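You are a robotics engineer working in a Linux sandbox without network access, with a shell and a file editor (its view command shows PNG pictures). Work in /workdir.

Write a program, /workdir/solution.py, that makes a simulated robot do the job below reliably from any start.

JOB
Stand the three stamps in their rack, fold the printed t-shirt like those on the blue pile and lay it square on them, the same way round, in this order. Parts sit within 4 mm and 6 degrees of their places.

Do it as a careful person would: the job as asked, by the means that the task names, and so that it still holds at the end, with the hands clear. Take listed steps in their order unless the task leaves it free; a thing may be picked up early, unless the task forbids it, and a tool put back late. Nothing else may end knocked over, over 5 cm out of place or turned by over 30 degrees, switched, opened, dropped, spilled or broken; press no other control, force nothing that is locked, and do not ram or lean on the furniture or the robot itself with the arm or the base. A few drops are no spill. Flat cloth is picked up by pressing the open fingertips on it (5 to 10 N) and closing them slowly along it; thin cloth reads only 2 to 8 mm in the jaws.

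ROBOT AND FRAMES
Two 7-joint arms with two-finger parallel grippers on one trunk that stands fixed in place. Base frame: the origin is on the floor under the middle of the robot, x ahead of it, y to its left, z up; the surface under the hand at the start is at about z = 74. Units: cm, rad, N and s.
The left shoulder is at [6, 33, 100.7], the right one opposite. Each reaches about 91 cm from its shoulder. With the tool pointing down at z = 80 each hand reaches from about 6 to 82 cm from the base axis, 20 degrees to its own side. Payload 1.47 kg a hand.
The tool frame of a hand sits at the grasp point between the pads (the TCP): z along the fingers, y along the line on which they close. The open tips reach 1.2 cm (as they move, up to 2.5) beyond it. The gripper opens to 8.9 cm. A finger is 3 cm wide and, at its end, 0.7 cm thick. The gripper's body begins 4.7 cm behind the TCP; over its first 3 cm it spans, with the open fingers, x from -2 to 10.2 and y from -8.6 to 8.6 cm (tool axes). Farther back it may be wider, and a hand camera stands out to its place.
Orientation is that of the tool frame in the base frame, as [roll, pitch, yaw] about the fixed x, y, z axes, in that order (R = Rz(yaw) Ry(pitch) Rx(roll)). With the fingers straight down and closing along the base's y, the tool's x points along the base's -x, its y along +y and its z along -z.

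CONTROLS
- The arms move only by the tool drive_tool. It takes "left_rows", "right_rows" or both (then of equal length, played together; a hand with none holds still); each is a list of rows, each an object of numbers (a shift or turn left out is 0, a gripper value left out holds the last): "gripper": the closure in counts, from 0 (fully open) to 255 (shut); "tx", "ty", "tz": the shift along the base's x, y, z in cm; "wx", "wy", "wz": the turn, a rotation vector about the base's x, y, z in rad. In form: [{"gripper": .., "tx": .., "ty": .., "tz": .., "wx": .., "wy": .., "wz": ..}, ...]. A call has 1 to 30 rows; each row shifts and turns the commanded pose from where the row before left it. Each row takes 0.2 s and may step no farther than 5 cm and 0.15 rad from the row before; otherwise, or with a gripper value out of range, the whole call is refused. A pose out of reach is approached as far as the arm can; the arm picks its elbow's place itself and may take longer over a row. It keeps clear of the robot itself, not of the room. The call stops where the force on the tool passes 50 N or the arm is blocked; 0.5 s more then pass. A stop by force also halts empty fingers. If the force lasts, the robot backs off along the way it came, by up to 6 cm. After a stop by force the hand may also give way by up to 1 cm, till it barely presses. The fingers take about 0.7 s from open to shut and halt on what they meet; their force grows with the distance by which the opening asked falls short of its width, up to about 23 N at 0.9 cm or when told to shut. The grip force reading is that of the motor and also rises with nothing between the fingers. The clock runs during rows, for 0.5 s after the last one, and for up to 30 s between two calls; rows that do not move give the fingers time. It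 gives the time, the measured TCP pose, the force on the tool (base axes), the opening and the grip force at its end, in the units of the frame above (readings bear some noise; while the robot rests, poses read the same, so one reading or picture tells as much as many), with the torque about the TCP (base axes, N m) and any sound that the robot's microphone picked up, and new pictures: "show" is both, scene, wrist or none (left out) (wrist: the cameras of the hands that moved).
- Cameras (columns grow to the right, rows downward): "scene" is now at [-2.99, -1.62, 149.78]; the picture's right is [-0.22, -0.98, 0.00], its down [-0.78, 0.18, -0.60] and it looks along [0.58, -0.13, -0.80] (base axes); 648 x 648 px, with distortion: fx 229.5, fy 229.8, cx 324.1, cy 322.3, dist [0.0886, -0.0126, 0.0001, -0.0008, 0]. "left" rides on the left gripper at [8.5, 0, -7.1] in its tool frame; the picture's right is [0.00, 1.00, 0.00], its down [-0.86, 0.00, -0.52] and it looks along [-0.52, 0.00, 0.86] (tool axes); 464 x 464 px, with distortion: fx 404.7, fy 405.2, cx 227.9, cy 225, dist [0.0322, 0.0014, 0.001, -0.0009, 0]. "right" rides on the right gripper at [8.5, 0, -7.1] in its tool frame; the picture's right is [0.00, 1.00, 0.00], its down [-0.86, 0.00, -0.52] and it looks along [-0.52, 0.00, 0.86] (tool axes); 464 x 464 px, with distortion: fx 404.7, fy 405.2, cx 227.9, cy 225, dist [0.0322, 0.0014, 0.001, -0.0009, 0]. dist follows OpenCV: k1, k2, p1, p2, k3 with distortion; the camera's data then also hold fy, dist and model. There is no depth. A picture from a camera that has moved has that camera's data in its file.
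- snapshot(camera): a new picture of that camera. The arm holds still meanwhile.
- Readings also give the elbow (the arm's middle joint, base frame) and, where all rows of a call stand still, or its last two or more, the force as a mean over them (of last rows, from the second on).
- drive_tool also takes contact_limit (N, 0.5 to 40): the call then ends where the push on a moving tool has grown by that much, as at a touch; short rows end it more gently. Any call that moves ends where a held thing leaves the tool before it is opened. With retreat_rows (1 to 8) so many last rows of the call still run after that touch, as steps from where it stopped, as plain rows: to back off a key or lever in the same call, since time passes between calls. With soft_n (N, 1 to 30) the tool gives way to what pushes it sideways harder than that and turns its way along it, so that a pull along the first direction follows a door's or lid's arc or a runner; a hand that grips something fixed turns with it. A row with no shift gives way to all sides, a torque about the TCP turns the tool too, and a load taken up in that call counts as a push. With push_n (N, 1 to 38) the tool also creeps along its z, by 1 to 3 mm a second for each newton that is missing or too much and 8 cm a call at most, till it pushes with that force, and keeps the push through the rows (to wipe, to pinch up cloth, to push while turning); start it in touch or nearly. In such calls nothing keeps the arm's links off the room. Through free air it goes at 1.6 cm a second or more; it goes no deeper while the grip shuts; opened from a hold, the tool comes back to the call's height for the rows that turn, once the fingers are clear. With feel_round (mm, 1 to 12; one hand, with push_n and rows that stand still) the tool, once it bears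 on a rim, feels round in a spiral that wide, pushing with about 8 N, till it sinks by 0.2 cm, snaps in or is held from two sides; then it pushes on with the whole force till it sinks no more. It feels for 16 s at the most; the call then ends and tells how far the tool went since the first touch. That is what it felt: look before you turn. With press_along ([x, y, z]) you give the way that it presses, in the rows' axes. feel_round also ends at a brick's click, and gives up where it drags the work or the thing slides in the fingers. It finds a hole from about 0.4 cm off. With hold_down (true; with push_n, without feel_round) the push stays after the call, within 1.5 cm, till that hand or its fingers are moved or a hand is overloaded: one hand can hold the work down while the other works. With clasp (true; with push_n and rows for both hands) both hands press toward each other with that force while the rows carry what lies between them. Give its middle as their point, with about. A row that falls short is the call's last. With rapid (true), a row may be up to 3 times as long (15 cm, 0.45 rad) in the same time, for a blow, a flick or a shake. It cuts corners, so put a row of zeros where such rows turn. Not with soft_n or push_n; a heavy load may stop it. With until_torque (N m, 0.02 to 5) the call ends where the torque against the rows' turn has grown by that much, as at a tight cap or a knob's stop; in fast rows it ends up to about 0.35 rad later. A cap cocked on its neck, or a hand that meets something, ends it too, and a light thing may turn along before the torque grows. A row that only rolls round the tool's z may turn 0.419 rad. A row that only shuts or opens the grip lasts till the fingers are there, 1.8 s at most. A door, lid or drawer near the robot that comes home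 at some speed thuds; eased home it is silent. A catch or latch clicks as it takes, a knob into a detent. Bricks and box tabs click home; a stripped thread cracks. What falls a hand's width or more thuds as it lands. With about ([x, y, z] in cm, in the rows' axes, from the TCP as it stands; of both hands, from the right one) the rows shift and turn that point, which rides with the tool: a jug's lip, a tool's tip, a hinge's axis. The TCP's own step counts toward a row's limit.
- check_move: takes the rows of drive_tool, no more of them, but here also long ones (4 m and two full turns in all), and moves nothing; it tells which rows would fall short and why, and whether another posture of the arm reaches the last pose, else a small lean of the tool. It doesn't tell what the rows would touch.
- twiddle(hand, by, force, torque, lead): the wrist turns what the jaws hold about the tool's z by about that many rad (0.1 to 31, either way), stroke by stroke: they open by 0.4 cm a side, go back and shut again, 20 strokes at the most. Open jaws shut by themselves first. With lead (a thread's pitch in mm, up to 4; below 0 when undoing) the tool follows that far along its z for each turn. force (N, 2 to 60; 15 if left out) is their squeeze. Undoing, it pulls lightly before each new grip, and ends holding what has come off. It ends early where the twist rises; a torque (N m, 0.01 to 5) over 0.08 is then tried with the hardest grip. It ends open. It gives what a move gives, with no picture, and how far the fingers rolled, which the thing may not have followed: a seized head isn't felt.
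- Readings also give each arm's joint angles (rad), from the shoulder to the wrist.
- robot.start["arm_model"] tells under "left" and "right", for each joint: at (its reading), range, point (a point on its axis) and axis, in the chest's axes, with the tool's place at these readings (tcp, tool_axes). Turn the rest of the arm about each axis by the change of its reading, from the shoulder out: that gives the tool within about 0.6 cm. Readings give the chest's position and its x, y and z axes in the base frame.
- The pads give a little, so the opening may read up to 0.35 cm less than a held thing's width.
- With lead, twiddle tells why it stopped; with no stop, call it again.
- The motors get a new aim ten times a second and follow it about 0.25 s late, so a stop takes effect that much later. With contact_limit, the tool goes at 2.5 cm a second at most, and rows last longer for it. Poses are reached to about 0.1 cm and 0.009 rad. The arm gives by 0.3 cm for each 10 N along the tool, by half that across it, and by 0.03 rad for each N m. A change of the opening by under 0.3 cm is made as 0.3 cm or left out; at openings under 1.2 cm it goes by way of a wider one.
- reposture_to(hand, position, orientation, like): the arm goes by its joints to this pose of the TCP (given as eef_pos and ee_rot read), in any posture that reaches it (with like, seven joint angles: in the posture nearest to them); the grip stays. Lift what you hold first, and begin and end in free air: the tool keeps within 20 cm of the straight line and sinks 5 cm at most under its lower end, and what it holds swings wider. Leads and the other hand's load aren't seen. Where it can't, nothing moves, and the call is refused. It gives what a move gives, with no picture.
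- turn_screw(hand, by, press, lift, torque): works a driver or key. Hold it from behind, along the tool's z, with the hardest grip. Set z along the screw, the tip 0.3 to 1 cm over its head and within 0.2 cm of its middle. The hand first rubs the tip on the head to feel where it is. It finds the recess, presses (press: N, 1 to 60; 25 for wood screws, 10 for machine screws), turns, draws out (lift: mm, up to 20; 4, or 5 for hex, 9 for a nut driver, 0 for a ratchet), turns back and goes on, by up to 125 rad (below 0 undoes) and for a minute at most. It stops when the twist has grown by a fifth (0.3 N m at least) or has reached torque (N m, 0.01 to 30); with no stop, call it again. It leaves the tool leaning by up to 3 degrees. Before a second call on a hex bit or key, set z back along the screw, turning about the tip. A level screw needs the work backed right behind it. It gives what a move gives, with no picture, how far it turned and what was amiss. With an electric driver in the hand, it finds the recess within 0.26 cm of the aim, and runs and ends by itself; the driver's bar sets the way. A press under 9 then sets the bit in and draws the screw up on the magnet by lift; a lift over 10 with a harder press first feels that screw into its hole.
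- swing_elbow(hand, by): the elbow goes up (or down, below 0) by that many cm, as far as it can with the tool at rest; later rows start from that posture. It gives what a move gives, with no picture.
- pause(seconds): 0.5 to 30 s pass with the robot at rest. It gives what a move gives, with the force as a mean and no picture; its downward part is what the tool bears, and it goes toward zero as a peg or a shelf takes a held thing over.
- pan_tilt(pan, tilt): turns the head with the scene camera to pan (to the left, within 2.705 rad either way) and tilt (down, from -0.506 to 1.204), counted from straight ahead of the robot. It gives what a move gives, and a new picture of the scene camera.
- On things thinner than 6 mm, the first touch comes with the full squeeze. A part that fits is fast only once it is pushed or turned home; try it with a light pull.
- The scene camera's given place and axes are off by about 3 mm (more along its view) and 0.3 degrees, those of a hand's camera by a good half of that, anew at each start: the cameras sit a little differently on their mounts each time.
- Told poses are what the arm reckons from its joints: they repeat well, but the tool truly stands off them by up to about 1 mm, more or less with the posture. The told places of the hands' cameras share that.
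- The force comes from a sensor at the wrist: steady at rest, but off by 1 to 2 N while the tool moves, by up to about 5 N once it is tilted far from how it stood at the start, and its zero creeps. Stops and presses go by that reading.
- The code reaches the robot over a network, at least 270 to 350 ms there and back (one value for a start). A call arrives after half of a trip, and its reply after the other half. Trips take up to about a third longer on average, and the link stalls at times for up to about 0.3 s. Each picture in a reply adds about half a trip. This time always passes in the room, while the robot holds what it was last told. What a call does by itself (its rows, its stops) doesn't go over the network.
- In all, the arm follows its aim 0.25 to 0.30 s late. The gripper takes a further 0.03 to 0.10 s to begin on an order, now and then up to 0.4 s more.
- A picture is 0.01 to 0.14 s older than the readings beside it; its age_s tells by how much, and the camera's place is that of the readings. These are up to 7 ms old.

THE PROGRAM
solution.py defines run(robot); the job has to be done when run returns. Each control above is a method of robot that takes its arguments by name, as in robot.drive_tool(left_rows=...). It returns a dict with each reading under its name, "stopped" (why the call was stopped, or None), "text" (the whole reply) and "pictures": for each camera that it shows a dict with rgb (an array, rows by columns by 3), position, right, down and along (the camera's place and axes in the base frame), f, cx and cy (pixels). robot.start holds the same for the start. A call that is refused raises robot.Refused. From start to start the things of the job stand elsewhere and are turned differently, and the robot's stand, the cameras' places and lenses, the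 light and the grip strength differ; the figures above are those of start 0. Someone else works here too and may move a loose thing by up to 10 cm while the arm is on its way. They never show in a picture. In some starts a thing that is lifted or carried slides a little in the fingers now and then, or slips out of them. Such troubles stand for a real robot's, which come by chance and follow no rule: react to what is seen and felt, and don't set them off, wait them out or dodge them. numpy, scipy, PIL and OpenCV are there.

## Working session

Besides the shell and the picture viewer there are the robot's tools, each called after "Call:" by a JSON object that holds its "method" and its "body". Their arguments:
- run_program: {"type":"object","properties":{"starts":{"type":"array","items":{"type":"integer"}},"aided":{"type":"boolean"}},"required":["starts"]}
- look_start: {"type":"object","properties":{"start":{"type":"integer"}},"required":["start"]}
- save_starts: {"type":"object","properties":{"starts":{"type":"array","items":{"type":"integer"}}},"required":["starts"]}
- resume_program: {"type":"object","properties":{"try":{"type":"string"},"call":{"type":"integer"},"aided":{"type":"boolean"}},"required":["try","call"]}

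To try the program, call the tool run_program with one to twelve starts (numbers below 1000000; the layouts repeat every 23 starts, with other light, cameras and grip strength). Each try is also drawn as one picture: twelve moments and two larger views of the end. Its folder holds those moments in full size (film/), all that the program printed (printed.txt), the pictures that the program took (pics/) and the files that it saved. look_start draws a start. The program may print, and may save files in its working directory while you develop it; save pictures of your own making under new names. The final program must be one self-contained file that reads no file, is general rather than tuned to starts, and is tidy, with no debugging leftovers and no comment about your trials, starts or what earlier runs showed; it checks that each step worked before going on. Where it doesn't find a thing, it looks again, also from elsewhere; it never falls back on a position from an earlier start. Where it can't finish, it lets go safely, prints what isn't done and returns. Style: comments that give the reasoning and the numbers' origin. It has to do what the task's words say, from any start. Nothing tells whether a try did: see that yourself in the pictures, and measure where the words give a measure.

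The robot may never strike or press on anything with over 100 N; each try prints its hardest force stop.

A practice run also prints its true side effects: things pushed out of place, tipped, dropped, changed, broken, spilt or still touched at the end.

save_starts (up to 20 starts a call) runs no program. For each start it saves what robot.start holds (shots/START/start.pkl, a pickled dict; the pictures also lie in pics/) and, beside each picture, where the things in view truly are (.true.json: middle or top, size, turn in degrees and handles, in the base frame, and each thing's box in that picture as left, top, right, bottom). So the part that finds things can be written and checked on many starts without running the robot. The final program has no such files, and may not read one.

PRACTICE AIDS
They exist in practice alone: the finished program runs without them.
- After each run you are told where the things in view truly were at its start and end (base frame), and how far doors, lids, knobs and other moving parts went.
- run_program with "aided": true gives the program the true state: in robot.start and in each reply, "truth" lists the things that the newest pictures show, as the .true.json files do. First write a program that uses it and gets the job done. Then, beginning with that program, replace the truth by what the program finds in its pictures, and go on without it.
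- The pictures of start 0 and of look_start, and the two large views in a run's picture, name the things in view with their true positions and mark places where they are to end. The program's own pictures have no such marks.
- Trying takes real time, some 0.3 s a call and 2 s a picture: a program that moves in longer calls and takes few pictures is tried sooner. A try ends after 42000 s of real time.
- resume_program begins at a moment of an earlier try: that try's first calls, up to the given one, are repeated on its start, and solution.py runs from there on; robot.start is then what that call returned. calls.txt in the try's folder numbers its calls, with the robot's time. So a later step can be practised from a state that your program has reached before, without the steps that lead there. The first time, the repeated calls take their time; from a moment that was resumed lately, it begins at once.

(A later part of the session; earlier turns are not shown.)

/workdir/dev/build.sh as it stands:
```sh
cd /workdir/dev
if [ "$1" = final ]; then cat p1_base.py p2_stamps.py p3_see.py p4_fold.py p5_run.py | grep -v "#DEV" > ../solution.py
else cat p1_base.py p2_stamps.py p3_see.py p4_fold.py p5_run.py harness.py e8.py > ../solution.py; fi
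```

Call:
{"method": "run_program", "body": {"starts": [210,218,194,206,198,209,211,197,172,179,1000,1019], "aided": true}}

```text
start 210: the program ran to its end; ended at 244 s after 96 calls; force stops 0; side effects: none; picture: runs/080_start210/film.png
truly, at the start (base frame, cm): stamp rack middle [66.5, 21.9, 75.0], turned -172.0 degrees; carved stamp middle [53.7, 10.3, 76.3], turned 59.0 degrees; carved stamp middle [51.5, 27.2, 76.3], turned 165.0 degrees; carved stamp middle [43.0, 14.1, 76.3], turned -87.0 degrees; printed t-shirt middle [65.1, -15.0, 74.2], its own corners (two of the hem, then the upper outer ends) [[42.0, 1.7, 74.2], [42.0, -31.6, 74.2], [76.6, -40.2, 74.3], [76.6, 10.2, 74.3]], the middle of its top edge [85.4, -15.0, 74.2], 100% lying open
truly, at the end (base frame, cm): stamp rack middle [66.2, 22.4, 75.0], turned -172.0 degrees; carved stamp middle [67.1, 16.2, 77.3], turned 9.0 degrees; carved stamp middle [66.2, 22.3, 77.3], turned -172.0 degrees; carved stamp middle [65.3, 28.4, 77.3], turned 8.0 degrees; printed t-shirt middle [65.1, -15.0, 74.2], its own corners (two of the hem, then the upper outer ends) [[42.0, 1.7, 74.2], [42.0, -31.6, 74.2], [76.6, -40.2, 74.3], [76.6, 10.2, 74.3]], the middle of its top edge [85.4, -15.0, 74.2], 100% lying open
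The three stamps stand in their rack.

start 218: the program ran to its end; ended at 134 s after 50 calls; force stops 0; side effects: none; picture: runs/080_start218/film.png
truly, at the start (base frame, cm): stamp rack middle [74.0, 19.0, 75.0], turned 53.0 degrees; carved stamp middle [49.0, -3.5, 76.3], turned -133.0 degrees; carved stamp middle [57.9, 0.8, 76.3], turned 102.0 degrees; carved stamp middle [68.4, -9.0, 76.3], turned 162.0 degrees; printed t-shirt middle [70.1, -30.0, 74.2], its own corners (two of the hem, then the upper outer ends) [[47.0, -13.3, 74.2], [47.0, -46.6, 74.2], [81.6, -55.2, 74.3], [81.6, -4.8, 74.3]], the middle of its top edge [90.4, -30.0, 74.2], 100% lying open
truly, at the end (base frame, cm): stamp rack middle [73.8, 19.1, 75.0], turned 53.0 degrees; carved stamp middle [73.9, 19.2, 77.3], turned -127.0 degrees; carved stamp middle [78.9, 15.4, 77.3], turned 53.0 degrees; carved stamp middle [68.8, 22.7, 77.3], turned -127.0 degrees; printed t-shirt middle [70.1, -30.0, 74.2], its own corners (two of the hem, then the upper outer ends) [[47.0, -13.3, 74.2], [47.0, -46.6, 74.2], [81.6, -55.2, 74.3], [81.6, -4.8, 74.3]], the middle of its top edge [90.4, -30.0, 74.2], 100% lying open
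The three stamps stand in their rack.

start 194: the program ran to its end; ended at 126 s after 50 calls; force stops 0; side effects: none; picture: runs/080_start194/film.png
truly, at the start (base frame, cm): stamp rack middle [59.4, 32.5, 75.0], turned 93.0 degrees; carved stamp middle [55.1, 8.2, 76.3], turned -180.0 degrees; carved stamp middle [63.7, 22.2, 76.3], turned -40.0 degrees; carved stamp middle [44.8, 16.0, 76.3], turned -17.0 degrees; printed t-shirt middle [60.1, -15.0, 74.2], its own corners (two of the hem, then the upper outer ends) [[37.0, 1.7, 74.2], [37.0, -31.6, 74.2], [71.6, -40.2, 74.3], [71.6, 10.2, 74.3]], the middle of its top edge [80.4, -15.0, 74.2], 100% lying open
truly, at the end (base frame, cm): stamp rack middle [59.1, 32.8, 75.0], turned 92.0 degrees; carved stamp middle [52.9, 32.6, 77.3], turned -87.0 degrees; carved stamp middle [65.3, 33.0, 77.3], turned -88.0 degrees; carved stamp middle [59.1, 32.8, 77.3], turned 93.0 degrees; printed t-shirt middle [60.1, -15.0, 74.2], its own corners (two of the hem, then the upper outer ends) [[37.0, 1.7, 74.2], [37.0, -31.6, 74.2], [71.6, -40.2, 74.3], [71.6, 10.2, 74.3]], the middle of its top edge [80.4, -15.0, 74.2], 100% lying open; folded blue t-shirt middle [50.3, -52.8, 77.1], turned -85.0 degrees; folded blue t-shirt middle [51.6, -53.3, 75.0], turned -88.0 degrees
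The three stamps stand in their rack.

start 206: the program ran to its end; ended at 140 s after 50 calls; force stops 0; side effects: none; picture: runs/080_start206/film.png
truly, at the start (base frame, cm): stamp rack middle [62.8, 26.8, 75.0], turned -74.0 degrees; carved stamp middle [60.0, 6.9, 76.3], turned 127.0 degrees; carved stamp middle [51.1, 5.1, 76.3], turned -57.0 degrees; carved stamp middle [41.7, 3.8, 76.3], turned 88.0 degrees; printed t-shirt middle [60.1, -20.0, 74.2], its own corners (two of the hem, then the upper outer ends) [[37.0, -3.3, 74.2], [37.0, -36.6, 74.2], [71.6, -45.2, 74.3], [71.6, 5.2, 74.3]], the middle of its top edge [80.4, -20.0, 74.2], 100% lying open
truly, at the end (base frame, cm): stamp rack middle [62.3, 27.0, 75.0], turned -75.0 degrees; carved stamp middle [68.4, 28.6, 77.3], turned 105.0 degrees; carved stamp middle [56.4, 25.3, 77.3], turned -75.0 degrees; carved stamp middle [62.3, 26.9, 77.3], turned 105.0 degrees; printed t-shirt middle [60.1, -20.0, 74.2], its own corners (two of the hem, then the upper outer ends) [[37.0, -3.3, 74.2], [37.0, -36.6, 74.2], [71.6, -45.2, 74.3], [71.6, 5.2, 74.3]], the middle of its top edge [80.4, -20.0, 74.2], 100% lying open
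The three stamps stand in their rack.

start 198: the program ran to its end; ended at 133 s after 51 calls; force stops 0; side effects: none; picture: runs/080_start198/film.png
truly, at the start (base frame, cm): stamp rack middle [62.9, 20.0, 75.0], turned 112.0 degrees; carved stamp middle [47.5, 8.0, 76.3], turned -3.0 degrees; carved stamp middle [64.9, -4.1, 76.3], turned 113.0 degrees; carved stamp middle [54.3, -3.6, 76.3], turned 10.0 degrees; printed t-shirt middle [70.1, -30.0, 74.2], its own corners (two of the hem, then the upper outer ends) [[47.0, -13.3, 74.2], [47.0, -46.6, 74.2], [81.6, -55.2, 74.3], [81.6, -4.8, 74.3]], the middle of its top edge [90.4, -30.0, 74.2], 100% lying open
truly, at the end (base frame, cm): stamp rack middle [62.3, 20.2, 75.0], turned 112.0 degrees; carved stamp middle [62.4, 20.1, 77.3], turned -68.0 degrees; carved stamp middle [68.1, 22.4, 77.3], turned 111.0 degrees; carved stamp middle [56.6, 17.9, 77.3], turned 112.0 degrees; printed t-shirt middle [70.1, -30.0, 74.2], its own corners (two of the hem, then the upper outer ends) [[47.0, -13.3, 74.2], [47.0, -46.6, 74.2], [81.6, -55.2, 74.3], [81.6, -4.8, 74.3]], the middle of its top edge [90.4, -30.0, 74.2], 100% lying open
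The three stamps stand in their rack.

start 209: the program ran to its end; ended at 243 s after 90 calls; force stops 0; side effects: none; picture: runs/080_start209/film.png
truly, at the start (base frame, cm): stamp rack middle [73.5, 23.8, 75.0], turned -161.0 degrees; carved stamp middle [58.0, 36.3, 76.3], turned -142.0 degrees; carved stamp middle [43.6, 17.3, 76.3], turned -40.0 degrees; carved stamp middle [63.2, 20.9, 76.3], turned 4.0 degrees; printed t-shirt middle [65.1, -15.0, 74.2], its own corners (two of the hem, then the upper outer ends) [[42.0, 1.7, 74.2], [42.0, -31.6, 74.2], [76.6, -40.2, 74.3], [76.6, 10.2, 74.3]], the middle of its top edge [85.4, -15.0, 74.2], 100% lying open
truly, at the end (base frame, cm): stamp rack middle [73.0, 24.2, 75.0], turned -160.0 degrees; carved stamp middle [73.1, 24.2, 77.3], turned -160.0 degrees; carved stamp middle [75.2, 18.3, 77.3], turned 20.0 degrees; carved stamp middle [71.0, 30.0, 77.3], turned 20.0 degrees; printed t-shirt middle [65.1, -15.0, 74.2], its own corners (two of the hem, then the upper outer ends) [[42.0, 1.7, 74.2], [42.0, -31.6, 74.2], [76.6, -40.2, 74.3], [76.6, 10.2, 74.3]], the middle of its top edge [85.4, -15.0, 74.2], 100% lying open; folded blue t-shirt middle [56.2, -48.6, 77.1], turned -95.0 degrees
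The three stamps stand in their rack.

start 211: the program ran to its end; ended at 188 s after 75 calls; force stops 0; side effects: none; picture: runs/080_start211/film.png
truly, at the start (base frame, cm): stamp rack middle [65.5, 29.1, 75.0], turned -174.0 degrees; carved stamp middle [44.8, 11.5, 76.3], turned 112.0 degrees; carved stamp middle [55.7, -0.6, 76.3], turned -89.0 degrees; carved stamp middle [48.2, 4.2, 76.3], turned -172.0 degrees; printed t-shirt middle [65.1, -25.0, 74.2], its own corners (two of the hem, then the upper outer ends) [[42.0, -8.3, 74.2], [42.0, -41.6, 74.2], [76.6, -50.2, 74.3], [76.6, 0.2, 74.3]], the middle of its top edge [85.4, -25.0, 74.2], 100% lying open
truly, at the end (base frame, cm): stamp rack middle [64.9, 29.9, 75.0], turned -174.0 degrees; carved stamp middle [65.0, 29.9, 77.3], turned -174.0 degrees; carved stamp middle [65.6, 23.7, 77.3], turned 7.0 degrees; carved stamp middle [64.4, 36.0, 77.3], turned -174.0 degrees; printed t-shirt middle [65.1, -25.0, 74.2], its own corners (two of the hem, then the upper outer ends) [[42.0, -8.3, 74.2], [42.0, -41.6, 74.2], [76.6, -50.2, 74.3], [76.6, 0.2, 74.3]], the middle of its top edge [85.4, -25.0, 74.2], 100% lying open
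The three stamps stand in their rack.

start 197: the program ran to its end; ended at 126 s after 49 calls; force stops 0; side effects: none; picture: runs/080_start197/film.png
truly, at the start (base frame, cm): stamp rack middle [67.7, 10.6, 75.0], turned -88.0 degrees; carved stamp middle [59.9, 20.1, 76.3], turned -46.0 degrees; carved stamp middle [45.5, -6.5, 76.3], turned 19.0 degrees; carved stamp middle [58.3, -0.7, 76.3], turned -76.0 degrees; printed t-shirt middle [60.1, -30.0, 74.2], its own corners (two of the hem, then the upper outer ends) [[37.0, -13.3, 74.2], [37.0, -46.6, 74.2], [71.6, -55.2, 74.3], [71.6, -4.8, 74.3]], the middle of its top edge [80.4, -30.0, 74.2], 100% lying open
truly, at the end (base frame, cm): stamp rack middle [67.3, 11.1, 75.0], turned -88.0 degrees; carved stamp middle [73.6, 11.2, 77.3], turned -89.0 degrees; carved stamp middle [61.2, 10.9, 77.3], turned 92.0 degrees; carved stamp middle [67.4, 11.1, 77.3], turned -88.0 degrees; printed t-shirt middle [60.1, -30.0, 74.2], its own corners (two of the hem, then the upper outer ends) [[37.0, -13.3, 74.2], [37.0, -46.6, 74.2], [71.6, -55.2, 74.3], [71.6, -4.8, 74.3]], the middle of its top edge [80.4, -30.0, 74.2], 100% lying open
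The three stamps stand in their rack.

start 172: the program ran to its end; ended at 133 s after 50 calls; force stops 0; side effects: none; picture: runs/080_start172/film.png
truly, at the start (base frame, cm): stamp rack middle [74.0, 19.0, 75.0], turned 53.0 degrees; carved stamp middle [49.0, -3.5, 76.3], turned -133.0 degrees; carved stamp middle [57.9, 0.8, 76.3], turned 102.0 degrees; carved stamp middle [68.4, -9.0, 76.3], turned 162.0 degrees; printed t-shirt middle [70.1, -30.0, 74.2], its own corners (two of the hem, then the upper outer ends) [[47.0, -13.3, 74.2], [47.0, -46.6, 74.2], [81.6, -55.2, 74.3], [81.6, -4.8, 74.3]], the middle of its top edge [90.4, -30.0, 74.2], 100% lying open
truly, at the end (base frame, cm): stamp rack middle [73.6, 19.1, 75.0], turned 53.0 degrees; carved stamp middle [73.7, 19.1, 77.3], turned -128.0 degrees; carved stamp middle [78.7, 15.3, 77.3], turned 53.0 degrees; carved stamp middle [68.8, 22.8, 77.3], turned -127.0 degrees; printed t-shirt middle [70.1, -30.0, 74.2], its own corners (two of the hem, then the upper outer ends) [[47.0, -13.3, 74.2], [47.0, -46.6, 74.2], [81.6, -55.2, 74.3], [81.6, -4.8, 74.3]], the middle of its top edge [90.4, -30.0, 74.2], 100% lying open
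The three stamps stand in their rack.

start 179: the program ran to its end; ended at 131 s after 50 calls; force stops 0; side effects: none; picture: runs/080_start179/film.png
truly, at the start (base frame, cm): stamp rack middle [69.3, 17.2, 75.0], turned -102.0 degrees; carved stamp middle [47.3, 26.8, 76.3], turned 33.0 degrees; carved stamp middle [50.7, -2.2, 76.3], turned -55.0 degrees; carved stamp middle [41.4, 2.5, 76.3], turned -160.0 degrees; printed t-shirt middle [60.1, -25.0, 74.2], its own corners (two of the hem, then the upper outer ends) [[37.0, -8.3, 74.2], [37.0, -41.6, 74.2], [71.6, -50.2, 74.3], [71.6, 0.2, 74.3]], the middle of its top edge [80.4, -25.0, 74.2], 100% lying open
truly, at the end (base frame, cm): stamp rack middle [69.0, 17.6, 75.0], turned -102.0 degrees; carved stamp middle [69.1, 17.6, 77.3], turned 78.0 degrees; carved stamp middle [75.1, 16.3, 77.3], turned -103.0 degrees; carved stamp middle [63.0, 18.8, 77.3], turned -102.0 degrees; printed t-shirt middle [60.1, -25.0, 74.2], its own corners (two of the hem, then the upper outer ends) [[37.0, -8.3, 74.2], [37.0, -41.6, 74.2], [71.6, -50.2, 74.3], [71.6, 0.2, 74.3]], the middle of its top edge [80.4, -25.0, 74.2], 100% lying open
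The three stamps stand in their rack.

start 1000: the program ran to its end; ended at 142 s after 50 calls; force stops 0; side effects: none; picture: runs/080_start1000/film.png
truly, at the start (base frame, cm): stamp rack middle [74.0, 19.0, 75.0], turned 53.0 degrees; carved stamp middle [49.0, -3.5, 76.3], turned -133.0 degrees; carved stamp middle [57.9, 0.8, 76.3], turned 102.0 degrees; carved stamp middle [68.4, -9.0, 76.3], turned 162.0 degrees; printed t-shirt middle [70.1, -30.0, 74.2], its own corners (two of the hem, then the upper outer ends) [[47.0, -13.3, 74.2], [47.0, -46.6, 74.2], [81.6, -55.2, 74.3], [81.6, -4.8, 74.3]], the middle of its top edge [90.4, -30.0, 74.2], 100% lying open
truly, at the end (base frame, cm): stamp rack middle [73.6, 19.2, 75.0], turned 52.0 degrees; carved stamp middle [73.7, 19.2, 77.3], turned -128.0 degrees; carved stamp middle [78.6, 15.3, 77.3], turned 52.0 degrees; carved stamp middle [68.8, 23.0, 77.3], turned -127.0 degrees; printed t-shirt middle [70.1, -30.0, 74.2], its own corners (two of the hem, then the upper outer ends) [[47.0, -13.3, 74.2], [47.0, -46.6, 74.2], [81.6, -55.2, 74.3], [81.6, -4.8, 74.3]], the middle of its top edge [90.4, -30.0, 74.2], 100% lying open
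The three stamps stand in their rack.

start 1019: the program ran to its end; ended at 132 s after 51 calls; force stops 0; side effects: none; picture: runs/080_start1019/film.png
truly, at the start (base frame, cm): stamp rack middle [54.9, 11.7, 75.0], turned -85.0 degrees; carved stamp middle [38.0, 11.6, 76.3], turned -103.0 degrees; carved stamp middle [40.2, -4.3, 76.3], turned 2.0 degrees; carved stamp middle [51.1, -10.3, 76.3], turned -4.0 degrees; printed t-shirt middle [60.1, -30.0, 74.2], its own corners (two of the hem, then the upper outer ends) [[37.0, -13.3, 74.2], [37.0, -46.6, 74.2], [71.6, -55.2, 74.3], [71.6, -4.8, 74.3]], the middle of its top edge [80.4, -30.0, 74.2], 100% lying open
truly, at the end (base frame, cm): stamp rack middle [54.1, 11.9, 75.0], turned -85.0 degrees; carved stamp middle [60.4, 12.4, 77.3], turned -85.0 degrees; carved stamp middle [54.2, 11.9, 77.3], turned 95.0 degrees; carved stamp middle [48.0, 11.3, 77.3], turned 95.0 degrees; printed t-shirt middle [60.1, -30.0, 74.2], its own corners (two of the hem, then the upper outer ends) [[37.0, -13.3, 74.2], [37.0, -46.6, 74.2], [71.6, -55.2, 74.3], [71.6, -4.8, 74.3]], the middle of its top edge [80.4, -30.0, 74.2], 100% lying open
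The three stamps stand in their rack.
```

```bash
cd /workdir/dev && cat sheet3.py; python sheet3.py left ../runs/080_start210 ../runs/080_start209 ../runs/080_start211
```

```text
from util import *
import sys,glob,os
from PIL import Image
ims=[]
for R in sys.argv[2:]:
  for f in sorted(glob.glob(R+f'/pics/*_{sys.argv[1]}.png'))[1:]:
        im=np.array(Image.open(f).convert('RGB').resize((180,180))); im=(255*(im/255)**.7).astype(np.uint8).copy()
        cv2.putText(im,R[-3:]+' '+os.path.basename(f)[:3],(3,14),0,.5,(255,0,0),1); ims.append(im)
  while len(ims)%9: ims.append(ims[0]*0)
save('a.png',grid(ims,9))
```

View /workdir/dev/a.png

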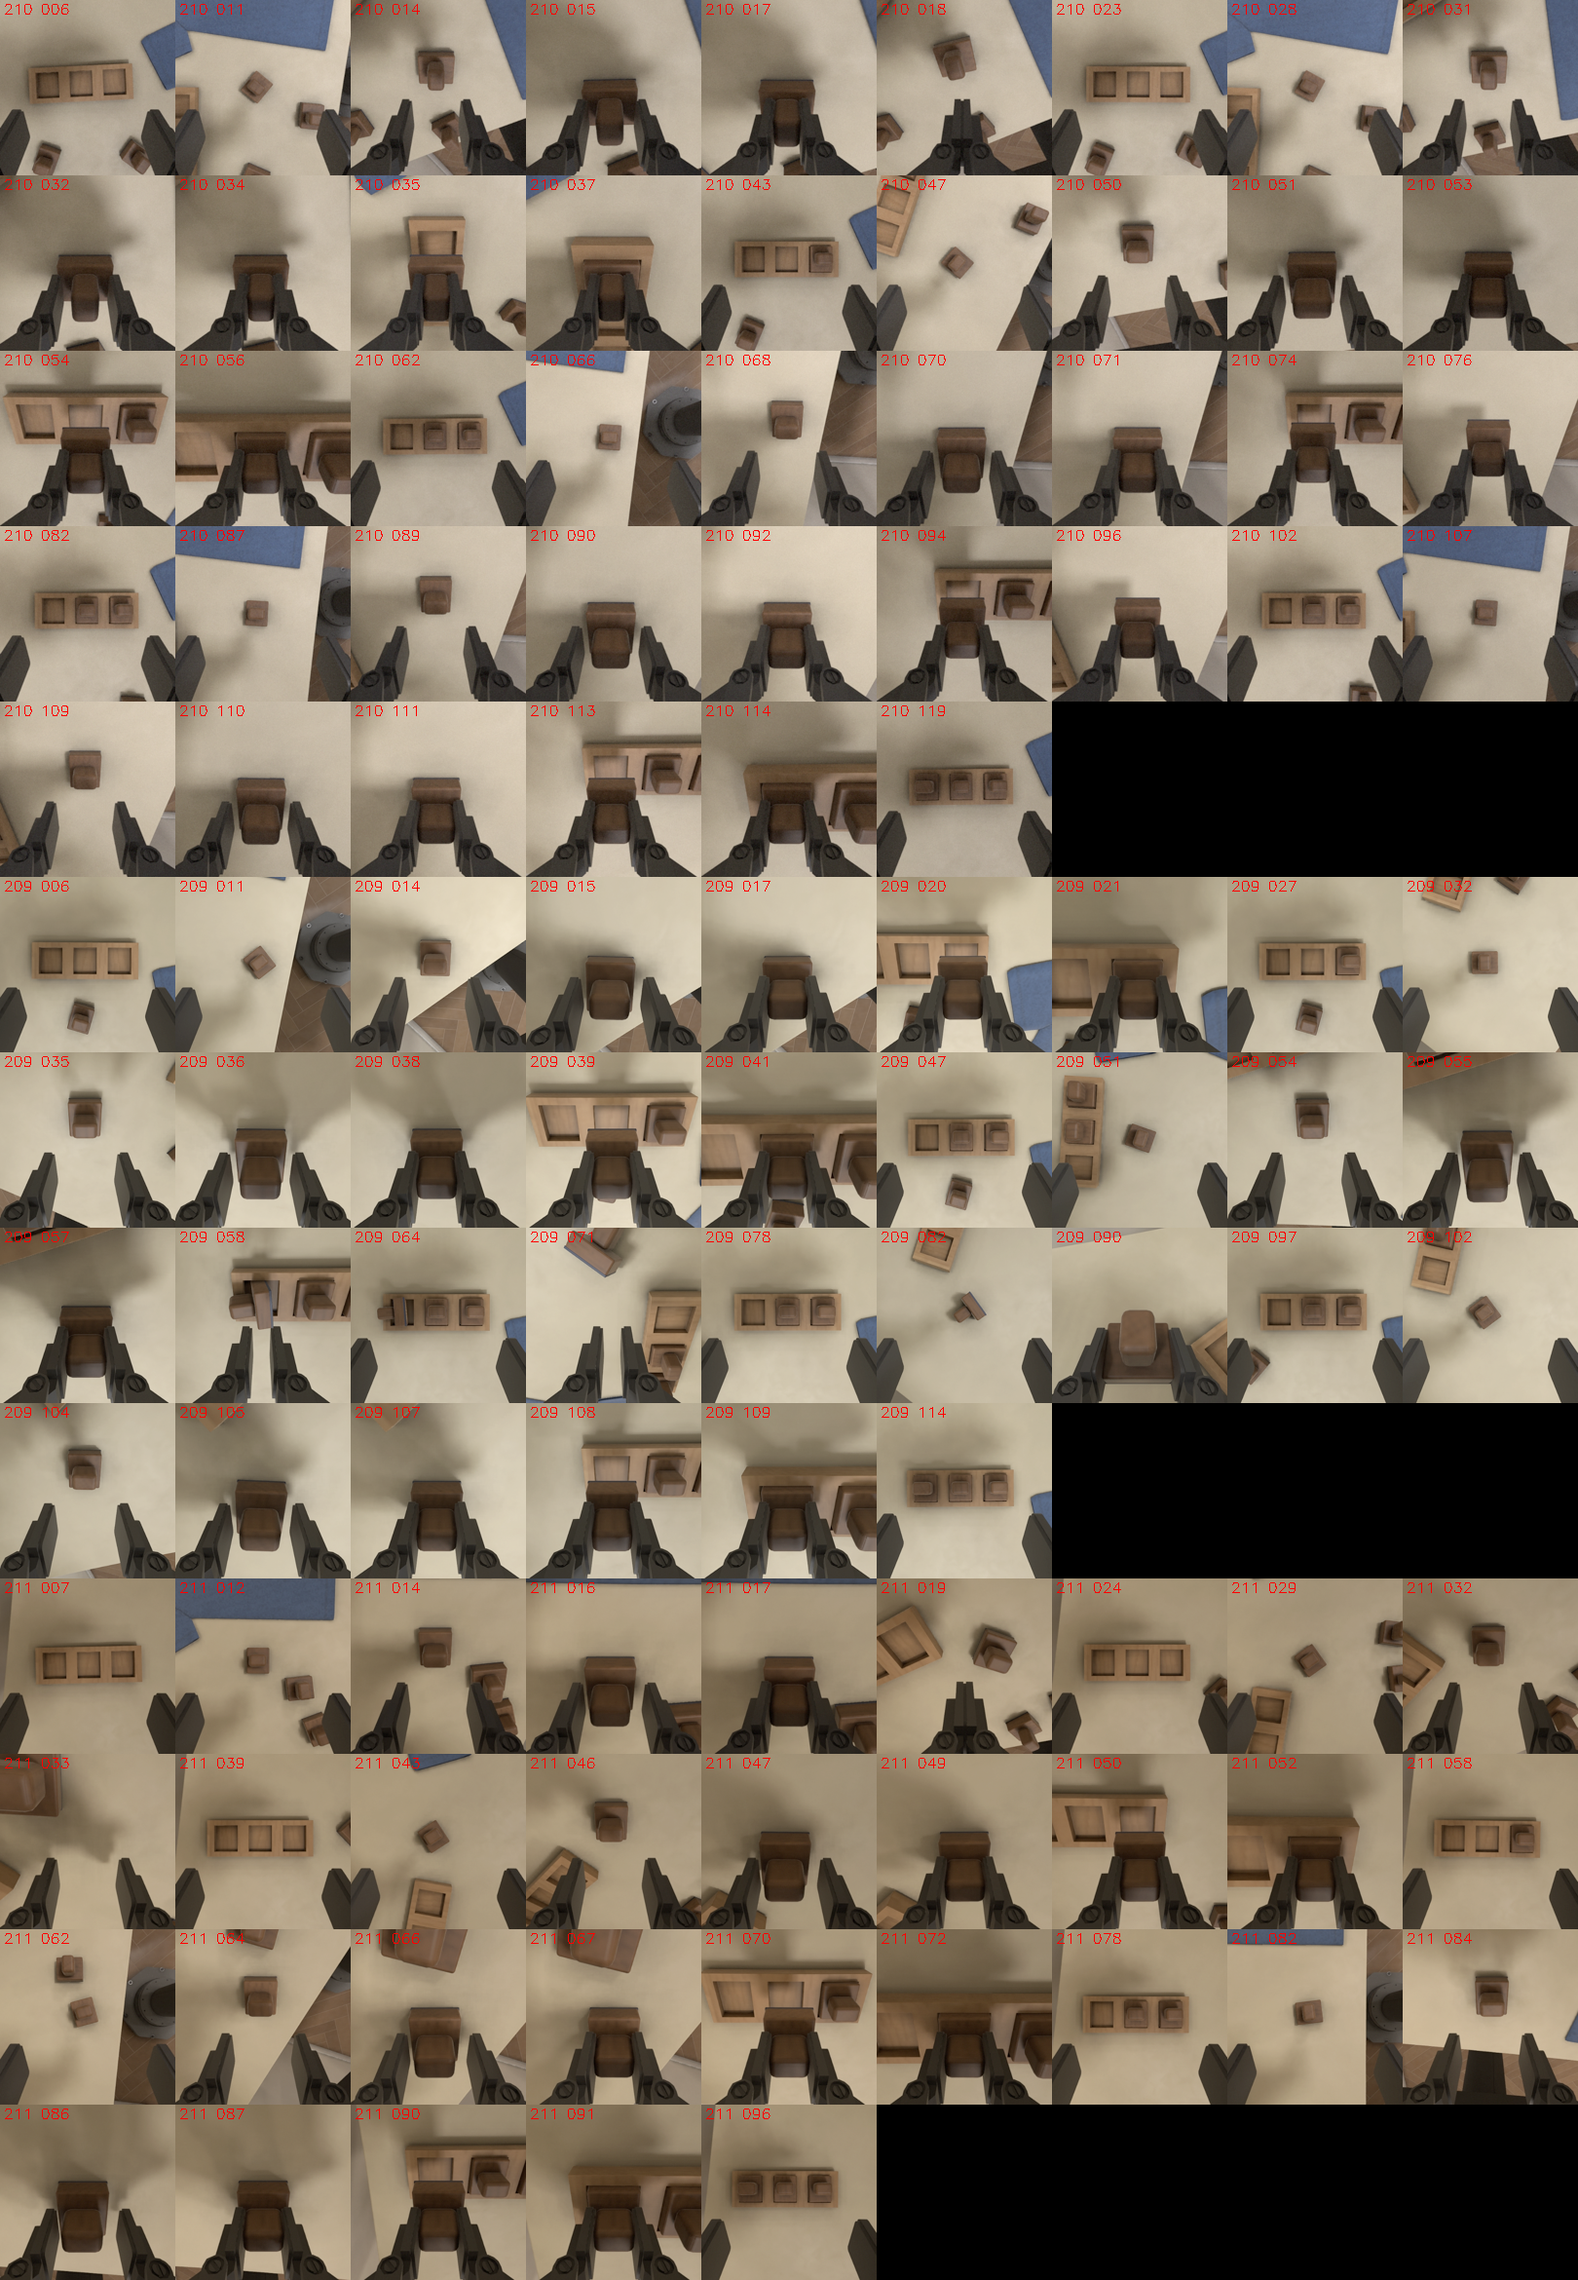

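```bash
cd /workdir/dev && sh build.sh final && cp ../solution.py cur.py && cp ../solution.py solution_v081.py && awk 'length>100' ../solution.py | wc -l; grep -c DEV ../solution.py; wc -l ../solution.py; python -m pyflakes ../solution.py 2>&1 | head; diff solution_v078.py ../solution.py; grep -v "#DEV" p3_see.py
```

```text
0
0
1823 ../solution.py
python3.13: No module named pyflakes
466a467
> TUMBLE = 14.0  # room for a dropped stamp to roll over three times
647a649,663
> def shifts_from_edge(picture, table, stamp):
>     """Level shifts over bare table that take a stamp away from the front edge, the best first."""
>     plan = Plan(picture, stamp.pos, 20, 2)
>     # The margins allow for the blur of the table's edge and of the stamp's own outline.
>     others = ~ndimage.binary_closing(plan.bare()) & table.holds(plan.points - (2, 0, 0))
>     others &= ~plan.grown(plan.silhouette(stamp, STAMP_SHAPE), 1.5)
>     room = ndimage.distance_transform_edt(~others) / plan.scale
>     for shift in product(np.arange(table.front + TUMBLE - stamp.x, 1.5, -1),
>                          sorted(range(-12, 13, 2), key=abs), [0]):
>         on_way = sample(room, plan.to_cells(np.linspace(stamp.pos, stamp.pos + shift, 20)))
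>         # The block's corners and the fingers need 3.6 cm, and the picture is good to about 1.
>         if on_way.min() >= min(on_way[0], 4.8) and stamp.y + shift[1] < table.left - TUMBLE:
>             yield shift
> 
> 
667a684
>         self.overview = None  # the picture in which the latest loose stamp was found
744c761
<             fallen = []
---
>             self.overview, fallen = overview, []
790,793c807,812
<         if held and self.insert(held, index, turn + flip, lean):
<             self.filled.append(index)
<         elif held and held.is_held():
<             self.set_down(self.grip_on(stamp, turn, lean))
---
>         if held:
>             self.leave_edge(stamp)
>             if held.is_held() and self.insert(held, index, turn + flip, lean):
>                 self.filled.append(index)
>             elif held.is_held():
>                 self.set_down(self.grip_on(stamp, turn, lean))
794a814,823
> 
>     def leave_edge(self, stamp):
>         """Near the table's edge, a fall from carrying height may end on the floor. So there the
>         stamp first goes inward just 1 cm over the table, from where it would land on its face."""
>         low = raised(self.arms.pose(self.HAND), 1.0, step=1.5)
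>         for shift in shifts_from_edge(self.overview, self.table, stamp):
>             inward = low._replace(pos=low.pos + shift)
>             if stretch(self.HAND, raised(inward, self.CARRY)) < MAX_STRETCH:
>                 self.arms.move(self.HAND, low, low, inward)
>                 return


# ----------------------------------------------------------------------- seeing shirts

# Sizes as hand pictures from above show them. A shirt's own origin is the middle of its print,
# with x towards the collar. Lying flat it reaches from -28 to 16.5 that way, its body is 33
# wide, and its sleeves begin at x = 0 and span 50.
PRINT_RADIUS = 6.6
HEM, COLLAR = -28.0, 16.5
FOLDED = (11.45, 9.45)  # half the length and width of the shirts on the pile
PRINT_OFFSET = -3.8  # of a folded shirt's print from its middle
PILE_TOP = TABLE + 4.1
CLOTH = TABLE + 0.4  # the top of the flat shirt


class Shirt:
    """A shirt, folded or not: its outline in its own axes, its print's dots in the base frame."""

    def __init__(self, plan, shape, print_middle):
        self.area = shape.sum() / plan.scale ** 2
        points, rim = plan.points[shape], plan.points[shape & ~ndimage.binary_erosion(shape)]
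        pale = plan.points[shape & ~plan.cloth()]
        self.dots = pale[np.linalg.norm(pale - print_middle, axis=1) < PRINT_RADIUS + 1]
        self.place = Place(*print_middle, self.axis_of(rim - print_middle))
        self.points, self.rim = self.place.to_own(points), self.place.to_own(rim)
        # The print lies in the collar's half of the length, but in the other once that is folded.
        self.point_collar(bearing(print_middle - points.mean(axis=0)) + 180 * self.is_packet)

    @staticmethod
    def axis_of(rim):
        """Hem, seams and folds are straight and square to each other, so along the right axes
        the outline's points heap up at a few values."""
        def heaping(yaw):
            counts = [np.histogram(values, 800, (-40, 40))[0].astype(float)
                      for values in (rim @ spin([0, 0, yaw]))[:, :2].T]
            return np.sum(ndimage.gaussian_filter1d(counts, 4) ** 2)
        return max(np.arange(0, 90, 0.25), key=heaping)

    def point_collar(self, yaw):
        """Of the four ways that the axes may point, take the one nearest to `yaw`."""
        turn = 90 * round((yaw - self.place.yaw) / 90)
        self.place = self.place._replace(yaw=wrap(self.place.yaw + turn))
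        self.points, self.rim = (part @ spin([0, 0, turn]) for part in (self.points, self.rim))
        return self

    def span(self, axis, at, breadth=0.5):
        """Where the cloth begins and ends along an axis, at `at` on the other one."""
        values = self.points[np.abs(self.points[:, 1 - axis] - at) < breadth, axis]
        if not len(values):
            raise Mishap("the t-shirt does not have the shape that it should")
        return values.min(), values.max()

    def edge(self, side, x):
        """How far the cloth reaches to its left (`side` 1) or right (-1) at `x`."""
        return max(side * y for y in self.span(1, x))

    def print_width(self, yaw):
        """Across `yaw`. A disc is four standard deviations wide, which stray pale specks at
        the cloth's edge hardly change."""
        return 4 * (flat(self.dots) / heading(yaw)).imag.std()

    @property
    def box(self):
        """The lowest and the highest x and y."""
        return self.points[:, :2].min(axis=0), self.points[:, :2].max(axis=0)

    @property
    def centre(self):
        """The middle of the box, with the shirt's yaw."""
        return self.place.at(*np.mean(self.box, axis=0), self.place.z)

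    @property
    def size(self):
        return self.box[1] - self.box[0]

    @property
    def is_packet(self):
        """Folded both ways. Before its last fold it is still 35 cm long."""
        return self.size.max() < 29


def find_print(plan, area):
    """The middle of the print-sized disc within `area` that holds least blue, or None."""
    dots = area & plan.seen & ~plan.cloth()
    density = ndimage.gaussian_filter(dots.astype(float), PRINT_RADIUS / 2 * plan.scale)
    if density.max() < 0.45:  # the dots cover three quarters of the print
        return None
    middle = plan.points[np.unravel_index(density.argmax(), density.shape)]
    for _ in range(3):
        disc = np.linalg.norm(plan.points - middle, axis=-1) < PRINT_RADIUS + 1
        middle = plan.points[disc & dots].mean(axis=0)
    return middle


def hull_of(mask):
    hull = np.zeros(mask.shape, np.uint8)
    if mask.any():
        fill_hull(hull, np.argwhere(mask)[:, ::-1])
    return hull > 0


def find_shirts(plan):
    """The blue shapes with a print on them."""
    labels, count = ndimage.label(ndimage.binary_opening(plan.cloth()))
    shirts = []
    for shape in (labels == label for label in range(1, count + 1)):
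        if shape.sum() < 150 * plan.scale ** 2:  # half the blue of a folded shirt
            continue
        # On a folded shirt the print reaches the fold, so it is no hole in the blue.
        hull = hull_of(shape)
        middle = find_print(plan, hull)
        if middle is not None:
            disc = np.linalg.norm(plan.points - middle, axis=-1) < PRINT_RADIUS + 1
            shirts.append(Shirt(plan, ndimage.binary_fill_holes(shape | disc & hull), middle))
    return shirts


def find_clutter(picture):
    """Points of the table, as complex numbers, that are hidden by anything but the shirts."""
    plan = Plan(picture, (75, -35, TABLE), 55, 1)
    shirts = ndimage.binary_fill_holes(plan.grown(plan.cloth(), 3))
    return flat(plan.points[ndimage.binary_opening(~plan.bare() & ~shirts)])


def gap_to_box(points, place, half_x, half_y):
    """The distance of complex points from a rectangle; negative inside it."""
    own = (points - flat(place)) / heading(place.yaw)
    x, y = np.abs(own.real) - half_x, np.abs(own.imag) - half_y
    return np.hypot(np.maximum(x, 0), np.maximum(y, 0)) + np.minimum(np.maximum(x, y), 0)
```

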